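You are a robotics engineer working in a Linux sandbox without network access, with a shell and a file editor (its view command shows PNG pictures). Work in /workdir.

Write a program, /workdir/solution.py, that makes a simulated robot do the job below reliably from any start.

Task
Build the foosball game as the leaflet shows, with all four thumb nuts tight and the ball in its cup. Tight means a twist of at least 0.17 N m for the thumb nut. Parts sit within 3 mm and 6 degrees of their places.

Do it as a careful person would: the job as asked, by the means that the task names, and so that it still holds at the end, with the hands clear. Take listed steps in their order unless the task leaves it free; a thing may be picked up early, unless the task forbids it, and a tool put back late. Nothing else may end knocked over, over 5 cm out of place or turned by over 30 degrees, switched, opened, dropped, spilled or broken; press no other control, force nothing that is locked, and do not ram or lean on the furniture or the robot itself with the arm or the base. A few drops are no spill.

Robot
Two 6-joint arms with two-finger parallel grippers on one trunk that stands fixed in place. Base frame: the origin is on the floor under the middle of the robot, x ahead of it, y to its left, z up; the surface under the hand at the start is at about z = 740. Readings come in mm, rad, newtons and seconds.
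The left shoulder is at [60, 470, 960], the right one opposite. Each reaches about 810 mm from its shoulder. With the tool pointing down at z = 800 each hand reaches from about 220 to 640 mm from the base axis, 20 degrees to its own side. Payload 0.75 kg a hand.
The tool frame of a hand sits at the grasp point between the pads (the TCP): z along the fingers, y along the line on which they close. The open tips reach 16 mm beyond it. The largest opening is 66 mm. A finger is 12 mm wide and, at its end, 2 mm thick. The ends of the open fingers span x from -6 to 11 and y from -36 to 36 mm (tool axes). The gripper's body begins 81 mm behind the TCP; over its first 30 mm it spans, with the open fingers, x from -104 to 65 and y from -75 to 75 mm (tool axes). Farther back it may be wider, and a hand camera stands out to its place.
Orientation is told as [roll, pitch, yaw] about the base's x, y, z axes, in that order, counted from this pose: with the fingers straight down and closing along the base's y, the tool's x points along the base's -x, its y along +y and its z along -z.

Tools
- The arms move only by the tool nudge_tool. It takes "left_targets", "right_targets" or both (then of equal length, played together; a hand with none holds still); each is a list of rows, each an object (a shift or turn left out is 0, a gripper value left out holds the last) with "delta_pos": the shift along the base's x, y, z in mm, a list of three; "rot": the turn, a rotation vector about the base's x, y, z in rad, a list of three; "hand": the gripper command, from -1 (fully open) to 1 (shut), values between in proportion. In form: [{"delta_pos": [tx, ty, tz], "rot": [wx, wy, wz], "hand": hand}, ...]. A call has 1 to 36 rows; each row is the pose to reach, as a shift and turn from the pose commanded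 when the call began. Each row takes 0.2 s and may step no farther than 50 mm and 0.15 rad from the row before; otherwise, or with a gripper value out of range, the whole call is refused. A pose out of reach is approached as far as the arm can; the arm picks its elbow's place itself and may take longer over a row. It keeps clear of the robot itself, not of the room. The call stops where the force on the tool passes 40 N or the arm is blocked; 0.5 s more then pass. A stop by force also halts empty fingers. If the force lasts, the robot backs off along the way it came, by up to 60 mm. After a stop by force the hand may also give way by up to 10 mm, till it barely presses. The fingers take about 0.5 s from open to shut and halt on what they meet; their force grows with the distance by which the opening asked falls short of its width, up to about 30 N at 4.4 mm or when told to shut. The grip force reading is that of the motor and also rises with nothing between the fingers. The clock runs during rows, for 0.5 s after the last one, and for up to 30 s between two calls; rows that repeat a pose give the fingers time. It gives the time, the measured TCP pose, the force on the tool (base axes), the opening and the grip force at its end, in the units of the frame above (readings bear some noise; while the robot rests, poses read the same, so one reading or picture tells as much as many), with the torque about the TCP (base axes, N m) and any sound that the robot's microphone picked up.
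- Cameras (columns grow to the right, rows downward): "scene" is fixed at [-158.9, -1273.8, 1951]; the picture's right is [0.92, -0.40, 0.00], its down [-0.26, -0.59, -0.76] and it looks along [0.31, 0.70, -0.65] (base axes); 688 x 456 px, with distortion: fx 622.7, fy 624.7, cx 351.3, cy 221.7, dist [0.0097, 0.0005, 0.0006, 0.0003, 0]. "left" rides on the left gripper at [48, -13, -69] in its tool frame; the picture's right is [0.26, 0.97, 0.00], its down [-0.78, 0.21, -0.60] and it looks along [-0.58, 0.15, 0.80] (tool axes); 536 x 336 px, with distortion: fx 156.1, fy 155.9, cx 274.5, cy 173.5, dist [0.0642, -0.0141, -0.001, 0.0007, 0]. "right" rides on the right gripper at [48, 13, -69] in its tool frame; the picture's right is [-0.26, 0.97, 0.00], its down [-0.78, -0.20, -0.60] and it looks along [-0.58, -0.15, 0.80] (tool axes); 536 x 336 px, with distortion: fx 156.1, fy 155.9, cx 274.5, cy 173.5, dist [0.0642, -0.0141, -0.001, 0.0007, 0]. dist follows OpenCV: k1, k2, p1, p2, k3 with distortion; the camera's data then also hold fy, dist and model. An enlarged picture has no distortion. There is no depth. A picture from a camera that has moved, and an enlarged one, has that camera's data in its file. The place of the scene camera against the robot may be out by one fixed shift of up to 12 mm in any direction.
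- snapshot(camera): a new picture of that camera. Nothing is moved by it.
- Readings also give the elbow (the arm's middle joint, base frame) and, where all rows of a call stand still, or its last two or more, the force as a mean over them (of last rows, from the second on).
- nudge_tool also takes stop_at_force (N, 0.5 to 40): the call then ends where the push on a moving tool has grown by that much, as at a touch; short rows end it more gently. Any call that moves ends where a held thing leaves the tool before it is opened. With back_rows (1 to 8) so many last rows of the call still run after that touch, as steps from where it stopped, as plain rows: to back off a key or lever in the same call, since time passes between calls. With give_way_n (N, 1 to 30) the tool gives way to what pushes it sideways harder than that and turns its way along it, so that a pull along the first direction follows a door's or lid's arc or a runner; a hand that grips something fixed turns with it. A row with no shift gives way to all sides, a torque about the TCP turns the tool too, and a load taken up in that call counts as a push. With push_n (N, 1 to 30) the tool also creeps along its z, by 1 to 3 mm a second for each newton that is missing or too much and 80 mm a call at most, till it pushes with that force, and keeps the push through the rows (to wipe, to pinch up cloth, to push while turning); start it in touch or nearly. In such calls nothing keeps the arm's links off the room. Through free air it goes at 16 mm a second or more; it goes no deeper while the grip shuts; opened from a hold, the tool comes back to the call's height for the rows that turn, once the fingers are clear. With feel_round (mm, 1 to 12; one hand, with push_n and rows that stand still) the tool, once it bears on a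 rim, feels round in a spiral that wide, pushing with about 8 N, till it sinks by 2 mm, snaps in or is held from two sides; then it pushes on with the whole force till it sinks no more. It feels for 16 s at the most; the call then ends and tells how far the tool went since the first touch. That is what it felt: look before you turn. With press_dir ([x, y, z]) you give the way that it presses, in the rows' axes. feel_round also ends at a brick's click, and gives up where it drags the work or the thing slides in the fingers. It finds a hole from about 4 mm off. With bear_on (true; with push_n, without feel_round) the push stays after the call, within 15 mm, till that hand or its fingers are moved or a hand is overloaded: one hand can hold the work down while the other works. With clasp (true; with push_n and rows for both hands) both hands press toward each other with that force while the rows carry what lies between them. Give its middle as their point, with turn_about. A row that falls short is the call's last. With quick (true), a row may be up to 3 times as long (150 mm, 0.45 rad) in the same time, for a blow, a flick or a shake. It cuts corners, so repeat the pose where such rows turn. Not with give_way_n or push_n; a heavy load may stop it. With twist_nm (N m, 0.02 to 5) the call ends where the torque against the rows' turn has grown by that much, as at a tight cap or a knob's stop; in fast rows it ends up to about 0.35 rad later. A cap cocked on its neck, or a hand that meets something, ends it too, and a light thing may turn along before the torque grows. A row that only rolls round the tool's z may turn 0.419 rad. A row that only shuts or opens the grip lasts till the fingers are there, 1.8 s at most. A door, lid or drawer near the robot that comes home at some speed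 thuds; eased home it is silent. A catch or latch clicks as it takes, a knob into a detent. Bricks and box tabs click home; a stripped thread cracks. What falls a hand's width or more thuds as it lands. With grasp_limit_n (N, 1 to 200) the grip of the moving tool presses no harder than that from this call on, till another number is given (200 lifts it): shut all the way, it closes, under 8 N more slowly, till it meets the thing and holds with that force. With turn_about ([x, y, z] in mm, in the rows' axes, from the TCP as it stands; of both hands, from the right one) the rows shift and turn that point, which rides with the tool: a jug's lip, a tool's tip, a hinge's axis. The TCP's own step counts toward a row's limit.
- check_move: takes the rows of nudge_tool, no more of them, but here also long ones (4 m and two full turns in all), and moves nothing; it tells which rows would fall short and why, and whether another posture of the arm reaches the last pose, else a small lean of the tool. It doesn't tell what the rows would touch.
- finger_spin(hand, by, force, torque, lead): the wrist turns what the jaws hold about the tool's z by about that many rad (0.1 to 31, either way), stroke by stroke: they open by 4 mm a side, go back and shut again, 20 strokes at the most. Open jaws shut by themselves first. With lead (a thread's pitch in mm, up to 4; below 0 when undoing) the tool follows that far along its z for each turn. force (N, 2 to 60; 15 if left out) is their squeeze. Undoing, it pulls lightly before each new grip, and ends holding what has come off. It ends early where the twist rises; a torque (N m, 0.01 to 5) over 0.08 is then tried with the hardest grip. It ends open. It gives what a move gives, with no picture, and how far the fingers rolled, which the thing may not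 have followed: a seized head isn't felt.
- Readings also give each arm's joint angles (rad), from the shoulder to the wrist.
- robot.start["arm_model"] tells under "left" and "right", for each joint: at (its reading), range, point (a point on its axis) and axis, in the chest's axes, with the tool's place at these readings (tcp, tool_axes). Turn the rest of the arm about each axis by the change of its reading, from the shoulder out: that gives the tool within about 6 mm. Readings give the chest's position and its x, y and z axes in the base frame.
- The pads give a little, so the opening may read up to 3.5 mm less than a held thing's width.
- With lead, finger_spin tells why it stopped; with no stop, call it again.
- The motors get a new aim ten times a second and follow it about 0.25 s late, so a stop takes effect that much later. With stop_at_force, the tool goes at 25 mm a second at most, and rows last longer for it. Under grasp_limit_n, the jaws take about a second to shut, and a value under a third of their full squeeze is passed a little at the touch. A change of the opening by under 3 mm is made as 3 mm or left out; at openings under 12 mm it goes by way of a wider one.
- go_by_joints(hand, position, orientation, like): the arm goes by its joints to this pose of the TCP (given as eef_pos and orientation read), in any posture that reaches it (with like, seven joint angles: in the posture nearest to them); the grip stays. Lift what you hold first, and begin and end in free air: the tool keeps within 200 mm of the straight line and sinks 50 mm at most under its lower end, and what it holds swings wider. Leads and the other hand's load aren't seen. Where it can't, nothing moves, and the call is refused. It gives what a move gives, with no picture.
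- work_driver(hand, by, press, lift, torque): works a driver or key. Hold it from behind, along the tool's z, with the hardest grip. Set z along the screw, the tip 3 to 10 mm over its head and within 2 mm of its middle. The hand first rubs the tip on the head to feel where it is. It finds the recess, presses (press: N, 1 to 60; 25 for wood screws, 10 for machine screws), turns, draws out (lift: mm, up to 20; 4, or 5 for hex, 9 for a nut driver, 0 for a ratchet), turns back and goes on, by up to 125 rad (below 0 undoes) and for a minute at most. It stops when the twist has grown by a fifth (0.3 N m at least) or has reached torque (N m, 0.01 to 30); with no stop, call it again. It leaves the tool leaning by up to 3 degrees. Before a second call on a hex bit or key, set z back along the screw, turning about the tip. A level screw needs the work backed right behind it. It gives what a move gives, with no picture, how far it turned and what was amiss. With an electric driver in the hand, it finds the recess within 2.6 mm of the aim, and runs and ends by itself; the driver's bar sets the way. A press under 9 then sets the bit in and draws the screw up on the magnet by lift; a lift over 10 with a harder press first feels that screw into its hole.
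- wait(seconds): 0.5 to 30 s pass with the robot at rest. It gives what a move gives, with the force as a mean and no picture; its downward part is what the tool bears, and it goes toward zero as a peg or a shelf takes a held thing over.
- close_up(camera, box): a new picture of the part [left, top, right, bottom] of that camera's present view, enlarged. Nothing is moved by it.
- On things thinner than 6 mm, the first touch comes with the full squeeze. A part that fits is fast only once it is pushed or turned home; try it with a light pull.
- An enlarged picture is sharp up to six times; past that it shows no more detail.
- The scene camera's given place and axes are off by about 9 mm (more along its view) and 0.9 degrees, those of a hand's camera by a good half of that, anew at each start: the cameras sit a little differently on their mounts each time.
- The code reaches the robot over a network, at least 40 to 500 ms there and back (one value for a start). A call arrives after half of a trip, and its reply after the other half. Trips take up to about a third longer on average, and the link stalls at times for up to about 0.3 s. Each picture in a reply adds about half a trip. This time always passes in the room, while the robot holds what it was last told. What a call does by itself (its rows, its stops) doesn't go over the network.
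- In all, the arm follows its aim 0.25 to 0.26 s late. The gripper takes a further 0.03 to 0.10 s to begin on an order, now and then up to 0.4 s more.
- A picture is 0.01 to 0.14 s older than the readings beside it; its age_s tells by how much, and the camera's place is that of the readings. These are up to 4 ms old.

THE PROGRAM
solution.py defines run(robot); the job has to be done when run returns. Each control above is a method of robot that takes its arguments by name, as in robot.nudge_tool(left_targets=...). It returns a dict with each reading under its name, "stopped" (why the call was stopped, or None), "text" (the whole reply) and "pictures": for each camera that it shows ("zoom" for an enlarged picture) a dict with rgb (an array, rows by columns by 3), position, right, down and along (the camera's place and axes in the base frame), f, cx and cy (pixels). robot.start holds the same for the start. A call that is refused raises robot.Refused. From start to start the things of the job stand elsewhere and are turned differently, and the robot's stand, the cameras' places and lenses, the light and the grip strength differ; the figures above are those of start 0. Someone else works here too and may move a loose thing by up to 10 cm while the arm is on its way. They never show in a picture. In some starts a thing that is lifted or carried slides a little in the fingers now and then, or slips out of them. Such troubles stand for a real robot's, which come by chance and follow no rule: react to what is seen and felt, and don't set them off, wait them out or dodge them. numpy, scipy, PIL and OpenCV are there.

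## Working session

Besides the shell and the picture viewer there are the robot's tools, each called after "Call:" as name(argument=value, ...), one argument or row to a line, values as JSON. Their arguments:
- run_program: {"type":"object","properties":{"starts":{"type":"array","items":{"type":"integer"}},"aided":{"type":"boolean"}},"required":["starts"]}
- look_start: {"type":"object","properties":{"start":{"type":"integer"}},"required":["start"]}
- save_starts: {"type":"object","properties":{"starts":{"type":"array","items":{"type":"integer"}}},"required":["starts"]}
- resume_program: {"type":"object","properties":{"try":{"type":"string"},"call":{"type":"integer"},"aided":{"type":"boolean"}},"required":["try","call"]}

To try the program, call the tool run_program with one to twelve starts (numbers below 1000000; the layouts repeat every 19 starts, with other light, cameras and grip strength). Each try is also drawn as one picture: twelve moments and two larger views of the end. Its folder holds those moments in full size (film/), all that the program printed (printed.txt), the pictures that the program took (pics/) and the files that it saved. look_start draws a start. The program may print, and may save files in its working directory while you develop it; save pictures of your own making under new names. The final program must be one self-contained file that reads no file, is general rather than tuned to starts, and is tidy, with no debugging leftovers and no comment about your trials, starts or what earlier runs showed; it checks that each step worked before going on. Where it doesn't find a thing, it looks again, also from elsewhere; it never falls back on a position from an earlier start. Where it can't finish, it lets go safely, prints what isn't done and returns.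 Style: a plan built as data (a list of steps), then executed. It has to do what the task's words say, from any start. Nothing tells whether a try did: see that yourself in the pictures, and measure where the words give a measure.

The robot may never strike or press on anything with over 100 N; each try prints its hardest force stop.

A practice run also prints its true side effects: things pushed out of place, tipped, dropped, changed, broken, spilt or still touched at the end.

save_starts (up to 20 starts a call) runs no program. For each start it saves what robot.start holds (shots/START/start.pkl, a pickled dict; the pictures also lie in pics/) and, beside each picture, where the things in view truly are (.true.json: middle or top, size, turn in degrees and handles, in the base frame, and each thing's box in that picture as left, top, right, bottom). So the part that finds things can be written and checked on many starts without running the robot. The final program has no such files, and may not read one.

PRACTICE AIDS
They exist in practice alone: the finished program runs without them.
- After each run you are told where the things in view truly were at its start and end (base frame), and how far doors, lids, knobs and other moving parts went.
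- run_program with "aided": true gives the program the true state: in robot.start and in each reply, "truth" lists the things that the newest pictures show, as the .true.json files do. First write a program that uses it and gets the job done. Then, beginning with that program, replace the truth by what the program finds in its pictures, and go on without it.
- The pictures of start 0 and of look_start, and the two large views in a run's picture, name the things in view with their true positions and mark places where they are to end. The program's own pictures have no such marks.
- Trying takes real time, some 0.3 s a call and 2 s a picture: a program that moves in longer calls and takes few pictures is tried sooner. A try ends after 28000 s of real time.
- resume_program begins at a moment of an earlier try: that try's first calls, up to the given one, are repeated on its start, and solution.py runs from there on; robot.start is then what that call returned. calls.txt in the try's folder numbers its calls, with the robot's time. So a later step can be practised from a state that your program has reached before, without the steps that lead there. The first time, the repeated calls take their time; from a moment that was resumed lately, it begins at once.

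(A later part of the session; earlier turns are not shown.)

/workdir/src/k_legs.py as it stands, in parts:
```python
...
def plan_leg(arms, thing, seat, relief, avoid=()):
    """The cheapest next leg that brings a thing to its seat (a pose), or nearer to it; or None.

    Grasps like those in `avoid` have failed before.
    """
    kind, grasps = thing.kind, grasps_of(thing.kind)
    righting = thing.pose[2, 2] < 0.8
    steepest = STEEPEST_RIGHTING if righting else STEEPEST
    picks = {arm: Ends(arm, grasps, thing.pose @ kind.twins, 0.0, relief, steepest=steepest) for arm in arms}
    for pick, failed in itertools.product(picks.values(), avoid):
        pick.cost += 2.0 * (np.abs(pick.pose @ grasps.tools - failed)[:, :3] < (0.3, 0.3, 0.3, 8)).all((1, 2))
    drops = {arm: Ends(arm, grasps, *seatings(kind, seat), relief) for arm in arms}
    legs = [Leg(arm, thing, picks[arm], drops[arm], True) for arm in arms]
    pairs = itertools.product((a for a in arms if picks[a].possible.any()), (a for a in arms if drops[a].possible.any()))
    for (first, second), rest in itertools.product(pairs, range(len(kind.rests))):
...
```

```bash
cd /workdir && cat solution.py; echo ------; cat dev/aid.py; echo -----; cat dev/env.py dev/load.py dev/rec.py dev/recs.py dev/draw.py dev/t_plan.py dev/t_find.py dev/truth.py dev/tpose.py
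```

```text
exec(open('/workdir/dev/env.py').read()); exec(open('/workdir/dev/aid.py').read())
def cube(c,*h): return np.asarray(c,float)+np.array(list(itertools.product(*[(-x,x) for x in np.broadcast_to(h,3)])))
def above(a,t,dist,heading):
    ahead=a.mount[:3,3]+dist*unit([-0.16,0,0.99]); x,y,_=t-a.link.shoulder; out=unit([x,y,0])
    for tilt in np.arange(0,60,4)*DEG:
        R=turn(np.cross(out,EZ)*tilt)@turn(EZ*heading)@DOWN; T=pose(t-R@ahead,R)
        if a.room(T)>15: return T
def run(robot):
    arms=[Arm(robot,h) for h in('left','right')]
    for a in arms: park(a)
    for a in arms:
        a.sweep(above(a,np.array([500,0,770.]),400,-a.sign*1.57)); record('over',a.look()); record('over2',a.look(cube((500,0,770),300,200,0))); park(a)
    arms,c=calibrate(robot,arms); C=c.cabinet; TT=true_things(robot.start); n=0
    for a in arms:
        for dy in(270,400):
            t=np.array([C[0,3]-30,C[1,3]+a.sign*dy,745]); a.sweep(above(a,t,430,-a.sign*1.57)); v=a.look(cube(t,260,140,0)); record('tile',v)
            if dy==270: record('wide',a.look())
            for x in TT:
                p=np.array(x['centre'])
                if 'cabinet' in x['name'] or (a.sign*(p[1]-C[1,3])<0) or (abs(p[1]-C[1,3])<335)!=(dy==270): continue
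                r=max(x['size'])/2+12; record('part '+x['name'],a.look(cube(p,r,r if r<90 else 50,10)))
        park(a)
    pickle.dump(([(x.errors,x.error_doubt,x.aim,x.slack,x.given_mount) for x in arms],C,TT),open('state.pkl','wb'))
------
def true_things(reply):
    t=reply['truth']; out={}
    for x in (t if isinstance(t,list) else sum(t.values(),[])): out[(x['name'],tuple(x['centre']))]=x
    return list(out.values())
def true_cabinet(reply):
    x=[t for t in true_things(reply) if 'cabinet' in t['name']][0]
    return flat_pose(*x['centre'][:2],740,x['yaw']*DEG)@pose((0,13.4,0))
def show(p): return '(%.1f,%.1f,%.1f|%.1f)'%(*p[:3,3],yaw_of(p)/DEG)
def sd(t): return str(t/[DEG,DEG,DEG,1,1,1])
def park(a): a.sweep(pose((250,a.sign*520,1020),DOWN))
def calibrate(robot,arms=None):
    if arms is None:
        arms=[Arm(robot,h) for h in('left','right')]
        for a in arms: park(a)
    c=Calibration(arms,true_cabinet(robot.start))
    for a in arms:
        for roll,lean,side,dist in ((0,0,0,300),(-75,15,-25,300),(-150,0,20,250),(0,30,0,330),(75,15,25,300),(150,0,-20,250)):
            t=apply(c.cabinet,(0,0,50)); t=t+50*unit((a.link.shoulder-t)*[1,1,0])
            T=a.viewpoint(t,dist,roll*DEG,lean*DEG,side*DEG)
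            if T is None: print('none'); continue
            a.sweep(T); f=c.sight_cabinet(a,spread((0,0,2),(10,10,0)) if not c.sightings else 0)
        for w in (66,25):
            a.grip(w); f=c.sight_fingers(a)
        a.grip(66); park(a)
    return arms,c
def st(a,tag=''):
    r=a.reply; h=a.side; print(tag,show(a.tool),'F',r[h+'_ft_force'],r[h+'_moment'],'o',r[h+'_opening'],r[h+'_grip_force'],r['stopped'] or '',r.get('sound',''))
def cab(a,C,extra=spread((0.3,0.3,3),(6,6,1)),others=(),near=None):
    v=a.look(apply(C,CABINET.corners) if near is None else near); f=fit([v],CABINET,C,a.doubt(C[:3,3])+extra,others); record('cab',v,[(CABINET,f.pose)],share=f.share); return f
def show(p): return '(%.1f,%.1f,%.1f|%.1f)'%(*p[:3,3],math.atan2(p[1,0],p[0,0])/DEG)
def true_pose(t,h):
    return flat_pose(*t['centre'][:2],t['foot_top_z'][0],t['yaw']*DEG)
def see(a,shape,P,extra,others=(),tag='see',near=None,grow=8):
    pts=apply(P,np.array(list(itertools.product(*zip(shape.low-grow,shape.high+grow))))) if near is None else near
    v=a.look(pts); f=fit([v],shape,P,extra,others); record(tag,v,[(shape,f.pose)]+list(others),share=f.share,first=1); return f
def settle(a,T,tol=0.5,n=3):
    for _ in range(n):
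        if norm(difference(a.tool,T)[3:5])<tol: break
        a.glide(T,10)
def pick(a,shape,P,G,width,others=()):
    T=P@G; a.sweep(pose((*T[:2,3]-55*T[:2,2],930),T[:3,:3]),opening=66); a.glide(T@pose(-EZ*55))
    f=see(a,shape,P,a.doubt(P[:3,3])+spread((1,1,2),(3,3,1)),others); print('seen',show(f.pose),'%.2f'%f.share,sd(difference(f.pose,P)))
    P=f.pose; P=pose(P[:3,3],swing(P[:3,2],EZ)@P[:3,:3]); T=P@G
    a.glide(T@pose(-EZ*22),12,opening=width+14); a.glide(T,8); print('err',sd(difference(a.tool,T))); settle(a,T,1.0)
    a.grip(0); st(a,'shut'); H=inverse(a.tool)@P
    a.glide(shifted(a.tool,EZ*30),12); a.glide(pose((*a.tool[:2,3],930),a.tool[:3,:3])); st(a,'up')
    return H
def held(a,shape,H,first=True):
    P=a.tool@H; near=apply(a.tool,list(itertools.product((-30,55),(-25,25),(0,20)))) if shape.reach>40 else None
    f=see(a,shape,P,spread((1.5,4,1.5),(2,1,2),a.tool,about=a.tool[:3,3]-P[:3,3]),tag='held',near=near)
    N=inverse(a.tool)@f.pose; print('held %.2f'%f.share,sd(difference(N,H))); return N
def place(a,shape,H,C,target,depth,others=(),push=1.5):
    T=C@target@inverse(H); a.sweep(pose((*T[:2,3],930),T[:3,:3])); a.glide(shifted(T,EZ*(depth+18)),20)
    H=held(a,shape,H); p=(C@target)[:3,3]
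    v=a.look(p+np.array(list(itertools.product((-80,80),(-80,80),(-30,0))))); f=fit([v],CABINET,C,a.doubt(C[:3,3])+spread((0,0,1),(3,3,0)),[(shape,a.tool@H)]+list(others)); record('cab',v,[(CABINET,f.pose),(shape,a.tool@H)],share=f.share,first=1)
    print('cab %.2f'%f.share,sd(difference(f.pose,C))); C=f.pose; T=C@target@inverse(H)
    for dz in (depth+8,depth+2):
        a.glide(shifted(T,EZ*dz),4); print(' at',dz,sd(difference(a.tool,shifted(T,EZ*dz))))
    settle(a,shifted(T,EZ*(depth+2)))
    for dz in (depth-2,depth-5,depth/3,-push):
        if dz<-push: continue
        a.glide(shifted(T,EZ*dz),2,free=False); e=difference(a.tool,shifted(T,EZ*dz)); print(' at %.0f'%dz,sd(e),a.reply[a.side+'_ft_force'])
        if e[5]>4: break
    return H,C
def revive(robot,k,path='/workdir/dev/state.pkl'):
    s0=pickle.load(open(f'/workdir/shots/{k}/start.pkl','rb')); now=robot.start
    class R:
        start=s0
        def __getattr__(s,n): return getattr(robot,n)
    S,C,H=pickle.load(open(path,'rb')); arms=[Arm(R(),h) for h in('left','right')]
    for a,s in zip(arms,S):
        a.errors,a.error_doubt,a.aim,a.slack,a.given_mount=s; a.note(now)
    return arms,C,H
def roll(a,angle,step=0.4,dz=0,**o):
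    n=int(abs(angle)/step)+1
    T0=a.link.tool(a.aim); rows=[]
    for k in range(n):
        aim=a.aim.copy(); aim[5]+=angle*(k+1)/n; d=difference(shifted(a.link.tool(aim),EZ*dz*(k+1)/n),T0); rows.append(dict(delta_pos=d[3:].tolist(),rot=d[:3].tolist()))
    r=a.note(a.robot.nudge_tool(**{a.side+'_targets':rows},**o))
    a.aim=a.read.copy() if r['stopped'] else a.link.angles(shifted(a.link.tool(aim),EZ*dz))
    return r
def said(r):
    L=r['text'].split('\n'); return ' | '.join(l for l in L if not l.startswith(('left_','right_','chest','time_s','right j','left j','truth')))[:400]
def peck(a,T,depth,lift=7):
    q=a.reading_for(T); u=(a.reading_for(shifted(T,EZ*10))-q)/10
    w=np.where(u>=0,1,-1)*np.maximum(np.abs(u),0.045*DEG); up=a.reading_for(shifted(a.tool,EZ*max(0,lift+T[2,3]-a.tool[2,3])))
    path=[up,up]+[q+w*h for h in(lift,lift,lift*0.65,lift*0.35,lift*0.12,0)]+[q-u*h for h in(depth/3,depth*2/3,depth)]
    aims=[r+a.lead(r,np.sign(u)*(np.abs(u)>0.01*DEG)) for r in path[:2]]+[r+a.lead(r,np.sign(w)) for r in path[2:4]]+[r+a.lead(r,-np.sign(w)) for r in path[4:]]
    a.command(aims)
def seek(a,T0,depth,sigma=1.3,catch=0.8,n=25,say=None):
    g=np.arange(-5,5.01,0.2); X,Y=np.meshgrid(g,g,indexing='ij'); P=1/(1+(X**2+Y**2)/(3*sigma**2))**2.5; b=np.zeros(3)
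    for k in range(n):
        i=np.unravel_index(cv2.GaussianBlur(P,(0,0),3).argmax(),P.shape); want=np.array([g[i[0]],g[i[1]],0])
        peck(a,shifted(T0,want+b),depth); e=(a.tool-T0)[:3,3]
        if say: say('peck want %s'%want[:2])
        if e[2]<-2: return k+1
        b-=0.5*(e-want)*[1,1,0]
        P=cv2.GaussianBlur(P*(1-0.92/(1+np.exp((np.hypot(X-e[0],Y-e[1])-catch)/0.15))),(0,0),0.6)
    return 0
-----
import sys,pickle,json,glob,time; sys.path.insert(0,'/workdir/dev')
from load import load; load(globals())
exec(open('/workdir/dev/draw.py').read())
exec(open('/workdir/dev/rec.py').read())
"""loads the sources into one namespace"""
import glob
def load(ns, upto='z'):
    for f in sorted(glob.glob('/workdir/src/*.py')):
        if f.split('/')[-1][0] <= upto:
            exec(compile(open(f).read(), f, 'exec'), ns)
import pickle,os,time as _time
REC=[]
def record(tag,view,bodies=(),**info):
    ok,jpg=cv2.imencode('.png',view.rgb[...,::-1]); n=len(REC); REC.append(tag)
    im=draw(view,list(bodies)[:1] if info.pop('first',0) else list(bodies)) 
    cv2.putText(im,'%d %s '%(n,tag)+' '.join('%s=%.2f'%kv for kv in info.items()),(4,im.shape[0]-6),0,0.45,(255,255,0),1)
    os.makedirs('rec',exist_ok=True); cv2.imwrite('rec/%03d.jpg'%n,im[...,::-1],[1,85])
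    pickle.dump(dict(tag=tag,png=jpg,f=view.f,centre=view.centre,pose=view.pose,fingers=[p for s,p in view.fingers],poses=[p for s,p in bodies],info=info),open('rec/%03d.pkl'%n,'wb'))
import sys,glob,cv2; sys.path.insert(0,'/workdir/dev')
from mont import mont
d=sorted(glob.glob('/workdir/runs/'+sys.argv[1]))[-1]; ids=[]
for a in sys.argv[2].split(','):
    ids+=list(range(int(a.split('-')[0]),int(a.split('-')[-1])+1))
ims=[cv2.imread(f'{d}/rec/{i:03d}.jpg') for i in ids]; ims=[i[...,::-1] for i in ims if i is not None]
sc=float(sys.argv[3]) if len(sys.argv)>3 else 0.75
mont(ims,cols=max(1,min(len(ims),int(1650/536/sc))),scale=sc,labels=['']*len(ims))
from mont import *
def tool_pose(r,h): return pose(r[h+'_eef_pos'],Rotation.from_euler('xyz',r[h+'_orientation']).as_matrix()@DOWN)
def draw(view,bodies,others=(),scale=1,match=True):
    im=cv2.resize(view.rgb,None,fx=scale,fy=scale,interpolation=cv2.INTER_CUBIC) if scale!=1 else view.rgb.copy()
    im=np.ascontiguousarray(im)
    for k,(s,p) in enumerate(bodies):
        o=Outline(view,s,p,list(others)+[b for j,b in enumerate(bodies) if j!=k],900)
        if len(o)<1: continue
        px=view.project(apply(p,o.points))[0]
        off,st=o.matches(p,3)
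        for u,d,q in zip((px+0.5)*scale-0.5,off,st):
            c=(0,255,255) if q>0.4 and abs(d)<1.3 else (255,0,255)
            cv2.circle(im,(int(round(u[0]*16)),int(round(u[1]*16))),10,c,-1,cv2.LINE_AA,4)
    return im
np.set_printoptions(linewidth=200,suppress=True,precision=2)
def load_rec(run,i):
    d=pickle.load(open(sorted(glob.glob('/workdir/runs/'+run))[-1]+'/rec/%03d.pkl'%i,'rb'))
    R=d['pose'][:3,:3]; v=View(dict(rgb=cv2.imdecode(d['png'],1)[...,::-1].copy(),f=d['f'],cx=d['centre'][0],cy=d['centre'][1],right=R[:,0],down=R[:,1],along=R[:,2],position=d['pose'][:3,3]))
    v.fingers=[(FINGER_SHADOW,p) for p in d['fingers']]; v.poses=d['poses']; v.tag=d['tag']; v.info=d['info']; return v
"""plans the whole job on true layouts, without physics"""
exec(open('/workdir/dev/env.py').read()); exec(open('/workdir/dev/tpose.py').read())
from truth import things
G=[]
def record(tag,v,**k): G.append((tag,k))
KIND={k.name:k for k in PARTS}; KIND['side rail']=RAIL; KIND['yellow ball']=BALL
BOARDS={0:((398,-331,0),(391,300,0),(656,-58,-3)),1:((448,-279,0),(466,358,-1),(680,38,1)),3:((454,-330,0),(448,302,18),(686,-65,0)),4:((451,-329,0),(442,284,0),(708,4,2)),
 6:((400,-283,0),(382,349,-5),(657,58,-2)),9:((547,-332,0),(561,319,2),(806,-29,0)),10:((500,-379,0),(491,254,-3),(757,-143,-2)),12:((558,-174,0),(556,478,0),(808,91,0))}
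def world(k):
    TT=things(k); c=[t for t in TT if 'cabinet' in t['name']][0]
    T=Table(flat_pose(*c['centre'][:2],740,c['yaw']*DEG)@pose((0,13.4,0)))
    for t in TT:
        if t['name'] not in KIND: continue
        kind=KIND[t['name']]; R=turn(EZ*(t['yaw']*DEG+(math.pi/2 if 'rod' in t['name'] or 'bar' in t['name'] else 0)))
        if kind is NUT and t['tilt']>30: R=R@turn(EY*t['tilt']*DEG)
        P=pose(np.array(t['centre'])-R@kind.shape.middle,R); low=apply(P,kind.shape.corners)[:,2].min()
        T.loose.append(Thing(kind,shifted(P,EZ*max(0,740-low))))
    if k in BOARDS: T.fixtures=[Thing(kind,flat_pose(x,y,740,a*DEG)) for kind,(x,y,a) in zip((TRAY,RACK,LEAFLET),BOARDS[k])]; T.edge=BOARDS[k][0][0]-210
    for _ in range(1):
        base=Relief([f.body for f in T.fixtures])
        for t in T.loose:
            if 'rod' not in t.kind.name and t.kind is not NUT and t.kind is not BALL: t.pose=shifted(t.pose,EZ*max(0,-base.gap(apply(t.pose,t.kind.shape.corners))))
    class R: start=pickle.load(open(f'/workdir/shots/{k}/start.pkl','rb'))
    return T,[Arm(R,h) for h in('left','right')]
def lean(T): return math.acos(-T[2,2])/DEG
def station(T,arms,needs,log):
    n=0; held=None; rng=np.random.default_rng(1); grips=0
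    while n<60:
        G.clear(); pull=plan_tow(T,arms,needs,n>0,held)
        if pull is None: break
        grips+=pull[0]!=held; held=pull[0]; c,y=station_of(T.cabinet.pose); s=pull[1]*min(1,30/abs(pull[1]))
        for _ in range(2): c,y=towed(c,y,flat(PINS[held]),s/2)
        T.move_cabinet(flat_pose(c[0].real,c[0].imag,740,y[0])); n+=1
    if n: log.append('TOW%d/%d>(%d,%d|%d)'%(grips,n,*T.cabinet.pose[:2,3],yaw_of(T.cabinet.pose)/DEG))
if __name__=='__main__':
  for k in map(int,sys.argv[1].split(',')):
    T,arms=world(k); log=['%d (%d,%d|%d)'%(k,*T.cabinet.pose[:2,3],yaw_of(T.cabinet.pose)/DEG)]; waiting=list(PLAN); t0=time.time()
    while waiting:
        needs={s:Need.to_seat(s,arms,T) for s in waiting}; tight={s:Need.to_tighten(s,arms) for s in waiting if s.screwed}
        here=station_of(T.cabinet.pose)
        step=min((s for s in waiting if s.stage==waiting[0].stage),key=lambda s:needs[s].cost(*here)[0]+(tight[s].cost(*here)[0] if s.screwed else 0))
        first=needs.pop(step); station(T,arms,[first,*needs.values(),*tight.values()],log)
        for n in range(4):
            legs=[plan_leg(arms,t,T.cabinet.pose@step.release,T.relief(t)) for t in T.loose if t.kind is step.kind]; legs=[l for l in legs if l]
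            if not legs: log.append('!!NONE '+step.title); leg=None; break
            leg=min(legs,key=lambda l:l.cost); log.append('%s%s%.1f[%d,%d]%s'%(step.kind.name.split()[-1][:4],leg.arm.side[0].upper(),leg.cost,lean(leg.start@leg.grasp),lean(leg.end@leg.grasp),'' if leg.last else '>%d,%d,%d'%tuple(leg.end[:3,3]-EZ*740)))
            leg.thing.pose=leg.end if leg.last else pose(leg.end[:3,3],swing(leg.end[:3,2],EZ)@leg.end[:3,:3])
            if leg.last: break
        t=leg.thing if leg else [t for t in T.loose if t.kind is step.kind][0]
        T.loose.remove(t); t.pose=T.cabinet.pose@step.seat; T.seated[step]=t
        if step.screwed:
            first=tight.pop(step); station(T,arms,[first,*needs.values(),*tight.values()],log); log.append('t%.1f'%first.cost(*station_of(T.cabinet.pose))[0])
        waiting.remove(step)
    print(' '.join(log),'cpu%d'%(time.time()-t0),flush=True)
exec(open('/workdir/dev/env.py').read()); exec(open('/workdir/dev/tpose.py').read())
G=[]
def record(tag,v,**k): G.append((tag,k))
NAME={'side rail':'rail','yellow ball':'ball'}
def tint_of(v,C):
    g=grid(np.arange(4,v.size[0]-4,6),np.arange(4,v.size[1]-4,6)); _,m,n,o=cast([(CABINET,C)]+v.blockers(),v.eye,v.rays(g)); f=v.sample(g[None])[0]
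    return np.mean([np.median(f[(o==0)&(m==MATERIAL[k])&(n[:,2]>0.7)],0)-LOOKS[MATERIAL[k]] for k in('pitch','wood')],0)
def arms_of(k):
    class R: start=pickle.load(open(f'/workdir/shots/{k}/start.pkl','rb'))
    arms=[Arm(R,h) for h in('left','right')]
    for a,s in zip(arms,pickle.load(open(f'/workdir/runs/026_start{k}/state.pkl','rb'))[0]): a.errors,a.error_doubt,a.aim,a.slack,a.given_mount=s
    return arms
ims=[]
def brief(kind,q,P,TT):
    if P is None: return ' none'
    mid=apply(P,kind.shape.middle); c=[np.array(t['centre']) for t in TT if NAME.get(t['name'],t['name'])==kind.name]
    return ' %s:%.2f%s'%(''.join(w[0] for w in kind.name.split()),q,'/%d'%min(norm(x-mid) for x in c)+('@%d,%d'%tuple(mid[:2]) if min(norm(x-mid) for x in c)>25 else '') if c else '@%d,%d,%d|%d'%(*P[:3,3],yaw_of(P)/DEG))
if __name__=='__main__':
 for k in map(int,sys.argv[1].split(',')):
  vs,C,TT=survey(k); T=[v for v in vs if v.tag=='tile']; cabv=[v for v in vs if v.tag=='cabinet']; arms=arms_of(k); O=[vs[1],vs[3]]
  q,P=find(FRAME,[Colours(O[0])],[],(EX*500,400),(0,)); out='%d'%k+brief(FRAME,q,P,TT)+' (%d,%d|%d)'%(*C[:2,3],yaw_of(C)/DEG)
  for s in(0,1):
    t=np.mean([tint_of(v,v.poses[0]) for v in cabv[6*s:6*s+6]],0); a=arms[s]
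    for v in T[2*s:2*s+2]+[O[s]]: v.tint=t
    O[s].pose=a.tool_at(a.link.angles(O[s].pose@inverse(a.given_mount)))@a.mount
  t0=time.time(); known=[(CABINET,C)]
  q,L=find(LEAFLET,[Colours(v) for v in O+T],known,(C[:3,3]+EX*300,330)); out+=brief(LEAFLET,q,L,TT)
  masks=[(LEAFLET.shape,L)] if L is not None else []
  cs=[Colours(v,masks) for v in T]; known+=masks
  for c in cs: c.claim(CABINET,C)
  G.clear(); found=find_all([k_ for k_ in PARTS for _ in range(k_.count)],cs,known,(C[:3,3],620)); known+=[t.body for t in found]
  out+=' n=%d'%len(found)+''.join(brief(g['kind'],g['quality'],g['pose'],TT) for tag,g in G if tag=='found')+' || '
  for kind in (GOAL,NUT,BALL):
    q,P=find(kind,cs,known,(C[:3,3],620)); out+=' %.2f'%q+('@%d,%d'%tuple(P[:2,3]) if q>.4 else '')
  for kind,on in((RACK,[t for t in found if 'rod' in t.kind.name]),(TRAY,[t for t in found if 'rod' not in t.kind.name])):
    q,P=find(kind,cs,known,(np.median([t.middle for t in on],0),160)); out+=brief(kind,q,P,TT); known.append((kind.shape,P))
  print(out,'t%.0f'%(time.time()-t0))
  ims+=[draw(v,known[1:]) for v in (O[0],T[1],T[2],T[3])]
 mont(ims,cols=4,scale=0.76,out=sys.argv[2] if len(sys.argv)>2 else '/tmp/m.png')
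import json,glob
def things(k):
    out={}
    for cam in('scene','left','right'):
        for t in json.load(open(f'/workdir/shots/{k}/pics/000_{cam}.true.json'))['things']:
            out[(t['name'],tuple(t['centre']))]=t
    return list(out.values())
if __name__=='__main__':
    ab={'foosball cabinet':'CAB','red keeper rod':'rk','blue forward rod':'bf','red forward rod':'rf','blue keeper rod':'bk','side rail':'rail','goal':'goal','red score bar':'rbar','blue score bar':'bbar','yellow ball':'ball','thumb nut':'nut'}
    for k in range(14):
        print(k,' '.join('%s(%d,%d,%d|%d%s)'%(ab.get(t['name'],t['name']),*t['centre'],t['yaw'],' t%d'%t['tilt'] if t['tilt'] else '') for t in sorted(things(k),key=lambda t:ab.get(t['name']))))
SH={'side rail':rail_shape(),'goal':goal_shape(),'thumb nut':nut_shape(),'red score bar':bar_shape('red'),'blue score bar':bar_shape('blue'),
 'red keeper rod':rod_shape('red',(0,)),'blue keeper rod':rod_shape('blue',(0,)),'red forward rod':rod_shape('red',(-34,34)),'blue forward rod':rod_shape('blue',(-34,34)),'yellow ball':Shape([sphere('yellow',(0,0,9),9)])}
def tpose(t):
    s=SH[t['name']]; y=t['yaw']*DEG+(math.pi/2 if 'rod' in t['name'] or 'bar' in t['name'] else 0)
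    R=turn(EZ*y); return pose(np.array(t['centre'])-R@((s.low+s.high)/2),R)
def survey(k,tags=('tile',)):
    n=len(glob.glob(f'/workdir/runs/026_start{k}/rec/*.pkl'))
    vs=[load_rec(f'026_start{k}',i) for i in range(n)]
    S,C,TT=pickle.load(open(f'/workdir/runs/026_start{k}/state.pkl','rb'))
    return vs,C,TT
```

View /workdir/start0/pics/000_scene.png

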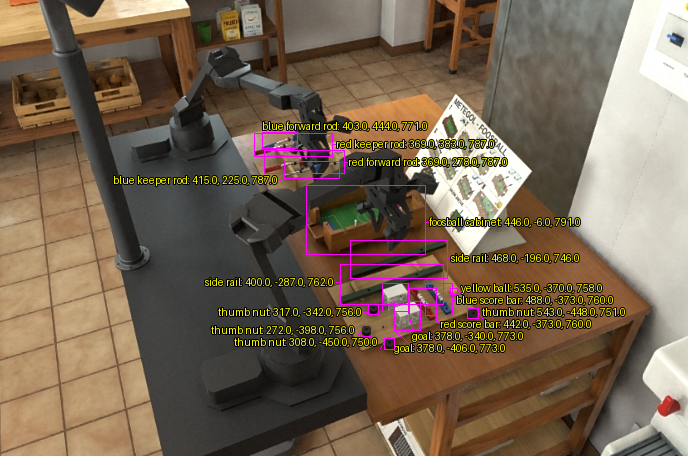

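```bash
cd /workdir && sed -i 's/    righting = thing.pose\[2, 2\] < 0.8/    righting = bool(thing.pose[2, 2] < 0.8)/' src/k_legs.py && export OMP_NUM_THREADS=1 && (timeout 500 python3 dev/t_plan.py 1,3,4,6 > /tmp/a.txt 2>&1 &  timeout 500 python3 dev/t_plan.py 9,10,12,0 > /tmp/b.txt 2>&1; wait; cat /tmp/a.txt /tmp/b.txt); ls runs | tail -15; python3 dev/truth.py | head -3
```

```text
1 (469,14|-16) TOW2/6>(381,-46|0) goalR0.4[0,0] goalR2.6[18,18] rodL0.0[0,0] rodL0.8[8,17] rodL0.1[0,0] rodL1.0[9,17] railR0.2[0,0] railR0.4[8,8] nutR0.0[0,0] t0.0 nutR0.0[0,0] t0.0 nutR0.2[0,0] t0.0 nutR7.3[0,42]>256,-287,5 nutR1.0[18,18] t1.2 barR0.3[0,0] barR1.4[18,18] ballR2.0[18,18] cpu57
3 (468,-50|7) TOW2/3>(390,-32|0) goalR0.5[0,0] goalR2.9[26,26] rodL0.0[0,0] rodL0.8[8,17] rodL0.1[0,0] rodL1.0[9,17] railR0.2[0,0] railR1.0[18,18] nutR0.0[0,0] t0.0 nutR0.0[0,0] t0.0 nutR0.2[8,8] t0.0 nutR2.1[26,26] t1.0 barR0.3[0,0] barR2.0[18,18] ballR1.6[8,8] cpu38
4 (479,-65|170) TOW3/4>(387,-117|-179) goalR0.5[0,0] goalR0.7[8,9] rodL1.5[18,23] rodL3.2[23,34] rodL0.8[8,9] rodL2.7[26,30] railR0.2[0,0] railR1.3[0,0] nutR0.0[0,0] t0.0 nutR0.0[0,0] t0.0 nutR0.0[0,0] t0.0 nutR0.5[8,9] t1.2 barR0.3[0,0] barR0.4[0,0] ballR3.6[9,9] cpu40
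6 (437,65|8) TOW2/6>(361,-43|0) goalR0.4[0,0] goalR1.3[18,18] rodL0.0[0,0] rodL0.7[8,8] rodL0.1[0,0] rodL0.7[9,17] railR0.5[8,8] railR0.6[0,0] nutR0.0[0,0] t0.0 nutR0.0[0,0] t0.0 nutR0.0[0,0] t0.0 nutR0.8[18,18] t0.0 barR0.3[0,0] barR1.0[8,8] ballR1.6[8,8] cpu35
9 (599,-78|174) TOW9/23>(426,-30|-90) goalR0.5[0,0] goalR3.6[0,0]>389,-21,28 goalL0.6[8,9] rodL0.0[0,0] rodL0.8[9,17] rodL0.3[9,9] rodL3.0[17,31] railR0.2[0,0] railR0.9[18,18] nutR0.0[0,0] t0.0 nutR0.2[8,9] t0.0 nutR0.5[9,9] t0.4 TOW1/3>(436,41|-86) nutR11.7[23,24]>410,42,33 nutL0.3[0,0] t0.2 barR0.7[8,9] barR6.4[0,0]>361,-56,94 barL0.6[8,9] ballR8.2[36,36] cpu138
10 (547,-65|-88) TOW2/7>(382,-25|-85) goalR0.5[0,0] goalR3.5[0,0]>347,21,28 goalL0.5[0,0] rodL0.0[0,0] rodL0.6[0,15] rodL0.1[0,0] rodL2.3[17,31] railR0.2[0,0] railR0.4[8,9] nutR0.0[0,0] t0.0 nutR0.0[0,0] t0.0 nutR0.0[0,0] t0.0 nutR7.4[14,42]>571,-525,5 nutR1.9[27,27] t0.4 barR0.3[0,0] barR37.4[9,9]>382,42,28 barL11.2[0,0] ballR2.0[18,18] cpu64
12 (574,125|-10) TOW8/19>(438,179|89) goalR1.3[18,18] goalR3.5[0,0]>375,-28,0 goalL0.5[0,0] rodL0.0[0,0] rodL0.1[0,0] rodL0.0[0,0] rodL0.1[0,0] railR3.7[26,26] railR6.5[8,8]>375,-126,0 railL2.7[18,18] nutR1.8[18,18] t0.0 nutR3.0[0,0]>382,-14,0 nutL0.0[0,0] t0.0 nutR3.0[0,0]>382,-14,0 nutL0.0[0,0] t0.0 nutR3.4[9,8]>368,-21,0 nutL0.2[8,8] t0.9 barR2.1[18,18] !!NONE blue score bar !!NONE ball in its cup cpu134
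0 (446,-19|-179) TOW2/5>(360,-98|-176) goalR0.6[8,9] goalR0.7[8,9] rodL0.8[9,17] rodL1.7[23,23] rodL0.8[8,9] rodL1.5[18,23] railR0.6[8,9] !!NONE rail on the plain side nutR0.0[0,0] t0.0 nutR0.1[0,0] t0.0 nutR0.8[8,9] t0.0 nutR2.1[22,27] t0.9 barR0.3[0,0] barR0.5[8,9] ballR3.9[8,9] cpu41
019_start7
020_start7
021_start7
022_start7
023_start7
024_start0
025_start0
026_start0
026_start1
026_start10
026_start12
026_start3
026_start4
026_start6
026_start9
0 CAB(446,-6,791|-179) ball(535,-370,758|-90) bbar(488,-373,760|0) bf(403,444,771|-79) bk(415,225,787|90 t9) goal(378,-340,773|-90) goal(378,-406,773|-90) nut(308,-450,750|-9 t14) nut(272,-398,756|-90) nut(317,-342,756|-90) nut(543,-448,751|123 t48) rail(468,-196,746|1) rail(400,-287,762|0) rbar(442,-373,760|0) rf(369,278,787|-90) rk(369,383,787|-90 t9)
1 CAB(466,2,791|-16) ball(568,-306,757|86) bbar(538,-323,760|0) bf(492,384,787|88) bk(489,279,787|88 t9) goal(428,-290,773|-90) goal(428,-356,773|-90) nut(322,-371,756|109) nut(592,-385,756|148) nut(263,-248,751|100 t90) nut(416,-404,748|68) rail(490,-183,762|-4) rail(450,-237,762|0) rbar(492,-323,760|0) rf(444,334,787|-92) rk(447,439,787|-92 t9)
2 CAB(456,30,791|175) ball(528,-315,758|-97) bbar(481,-312,760|-6) bf(411,390,787|101) bk(431,287,787|101 t9) goal(376,-267,773|-96) goal(368,-333,773|-96) nut(270,-257,756|-96) nut(260,-327,756|5) nut(277,-390,748|0) nut(308,-318,756|-96) rail(408,-173,762|-6) rail(403,-217,762|-6) rbar(435,-307,760|-6) rf(376,330,787|-79) rk(356,433,787|-79 t9)
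```

```bash
cd /workdir && ls runs/026_start0 runs/026_start0/pics | head -30; head -12 runs/026_start0/calls.txt | cut -c1-200; wc -l runs/026_start0/calls.txt; du -sh runs; df -h /workdir | tail -1; cat runs/026_start0/pics/005*.json | head -30; cat dev/mont.py dev/ortho.py
```

```text
runs/026_start0:
calls.txt
film
film.png
pics
printed.txt
rec
solution.py
state.pkl

runs/026_start0/pics:
000_left.json
000_left.png
000_right.json
000_right.png
000_scene.json
000_scene.png
005_left.json
005_left.png
006_zoom.json
006_zoom.png
010_right.json
010_right.png
011_zoom.json
011_zoom.png
015_zoom.json
015_zoom.png
018_zoom.json
018_zoom.png
020_zoom.json
1 4.6 s nudge_tool
2 6.2 s nudge_tool
3 9.8 s nudge_tool
4 9.9 s snapshot
5 10.0 s close_up
6 13.8 s nudge_tool
7 17.5 s nudge_tool
8 17.6 s snapshot
9 17.6 s close_up
10 21.5 s nudge_tool
11 25.4 s nudge_tool
12 25.5 s close_up
73 runs/026_start0/calls.txt
607M	runs
/dev/vda        252G  2.1G   80G   3% /
{"position": [410.7, 155.3, 1129.0], "right": [0.9525, 0.2686, 0.1435], "down": [0.0449, -0.5897, 0.8064], "along": [0.3012, -0.7616, -0.5737], "f": 156.1, "cx": 274.5, "cy": 173.5, "fy": 155.9, "dist": [0.0642, -0.0141, -0.001, 0.0007, 0], "model": "radial", "age_s": 0.047}import numpy as np, cv2
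def mont(ims,cols=3,out='/tmp/m.png',scale=1.0,labels=None):
    ims=[cv2.resize(i,None,fx=scale,fy=scale,interpolation=cv2.INTER_AREA if scale<1 else cv2.INTER_CUBIC) if scale!=1 else i for i in ims]
    H=max(i.shape[0] for i in ims);W=max(i.shape[1] for i in ims)
    M=np.zeros((H*((len(ims)+cols-1)//cols),W*cols,3),np.uint8)
    for k,i in enumerate(ims):
        y,x=k//cols*H,k%cols*W
        M[y:y+i.shape[0],x:x+i.shape[1]]=i
        cv2.putText(M,str(labels[k] if labels is not None else k),(x+4,y+16),0,0.55,(255,255,0),2)
    cv2.imwrite(out,M[...,::-1])
def plot(series,W=900,H=170,line=True):
    """series: list of (x,y)"""
    im=np.full((H,W,3),255,np.uint8); X=np.concatenate([s[0] for s in series]); Y=np.concatenate([s[1] for s in series])
    fx=lambda x:(45+(np.asarray(x)-X.min())/(np.ptp(X)+1e-9)*(W-55)).astype(int); fy=lambda y:(H-8-(np.asarray(y)-Y.min())/(np.ptp(Y)+1e-9)*(H-16)).astype(int)
    cv2.line(im,(0,int(fy(0))),(W,int(fy(0))),(190,190,190)); cv2.line(im,(int(fx(0)),0),(int(fx(0)),H),(190,190,190))
    for k,(x,y) in enumerate(series):
        c=[(0,0,200),(220,0,0),(0,150,0),(200,120,0)][k%4]; p=np.c_[fx(x),fy(y)]
        if line and k==0: cv2.polylines(im,[p.astype(np.int32)],False,c)
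        for u in p: cv2.circle(im,tuple(map(int,u)),2,c,-1)
    cv2.putText(im,'%.2f'%Y.max(),(0,30),0,.4,(0,0,0)); cv2.putText(im,'%.2f'%Y.min(),(0,H-4),0,.4,(0,0,0)); cv2.putText(im,'x %.2f..%.2f'%(X.min(),X.max()),(W-130,H-4),0,.4,(0,0,0)); cv2.rectangle(im,(0,0),(W-1,H-1),(0,0,0))
    return im
def ortho(v,O,u,w,us,ws,s=2.2):
    U,W=np.meshgrid(np.arange(us[0],us[1],1/s),np.arange(ws[0],ws[1],1/s)); px=v.project(O+U[...,None]*u+W[...,None]*w)[0].astype(np.float32)
    im=cv2.remap(v.rgb,px[...,0],px[...,1],cv2.INTER_CUBIC); im=(255*(im/255.)**0.6).astype(np.uint8)
    for a in range(-400,900,20):
        if us[0]<a<us[1]: x=int((a-us[0])*s); im[::3,x]=(0,255,255); cv2.putText(im,str(a),(x-10,10),0,.33,(255,255,0))
        if ws[0]<a<ws[1]: y=int((a-ws[0])*s); im[y,::3]=(0,255,255); cv2.putText(im,str(a),(0,y),0,.33,(255,255,0))
    return im
```

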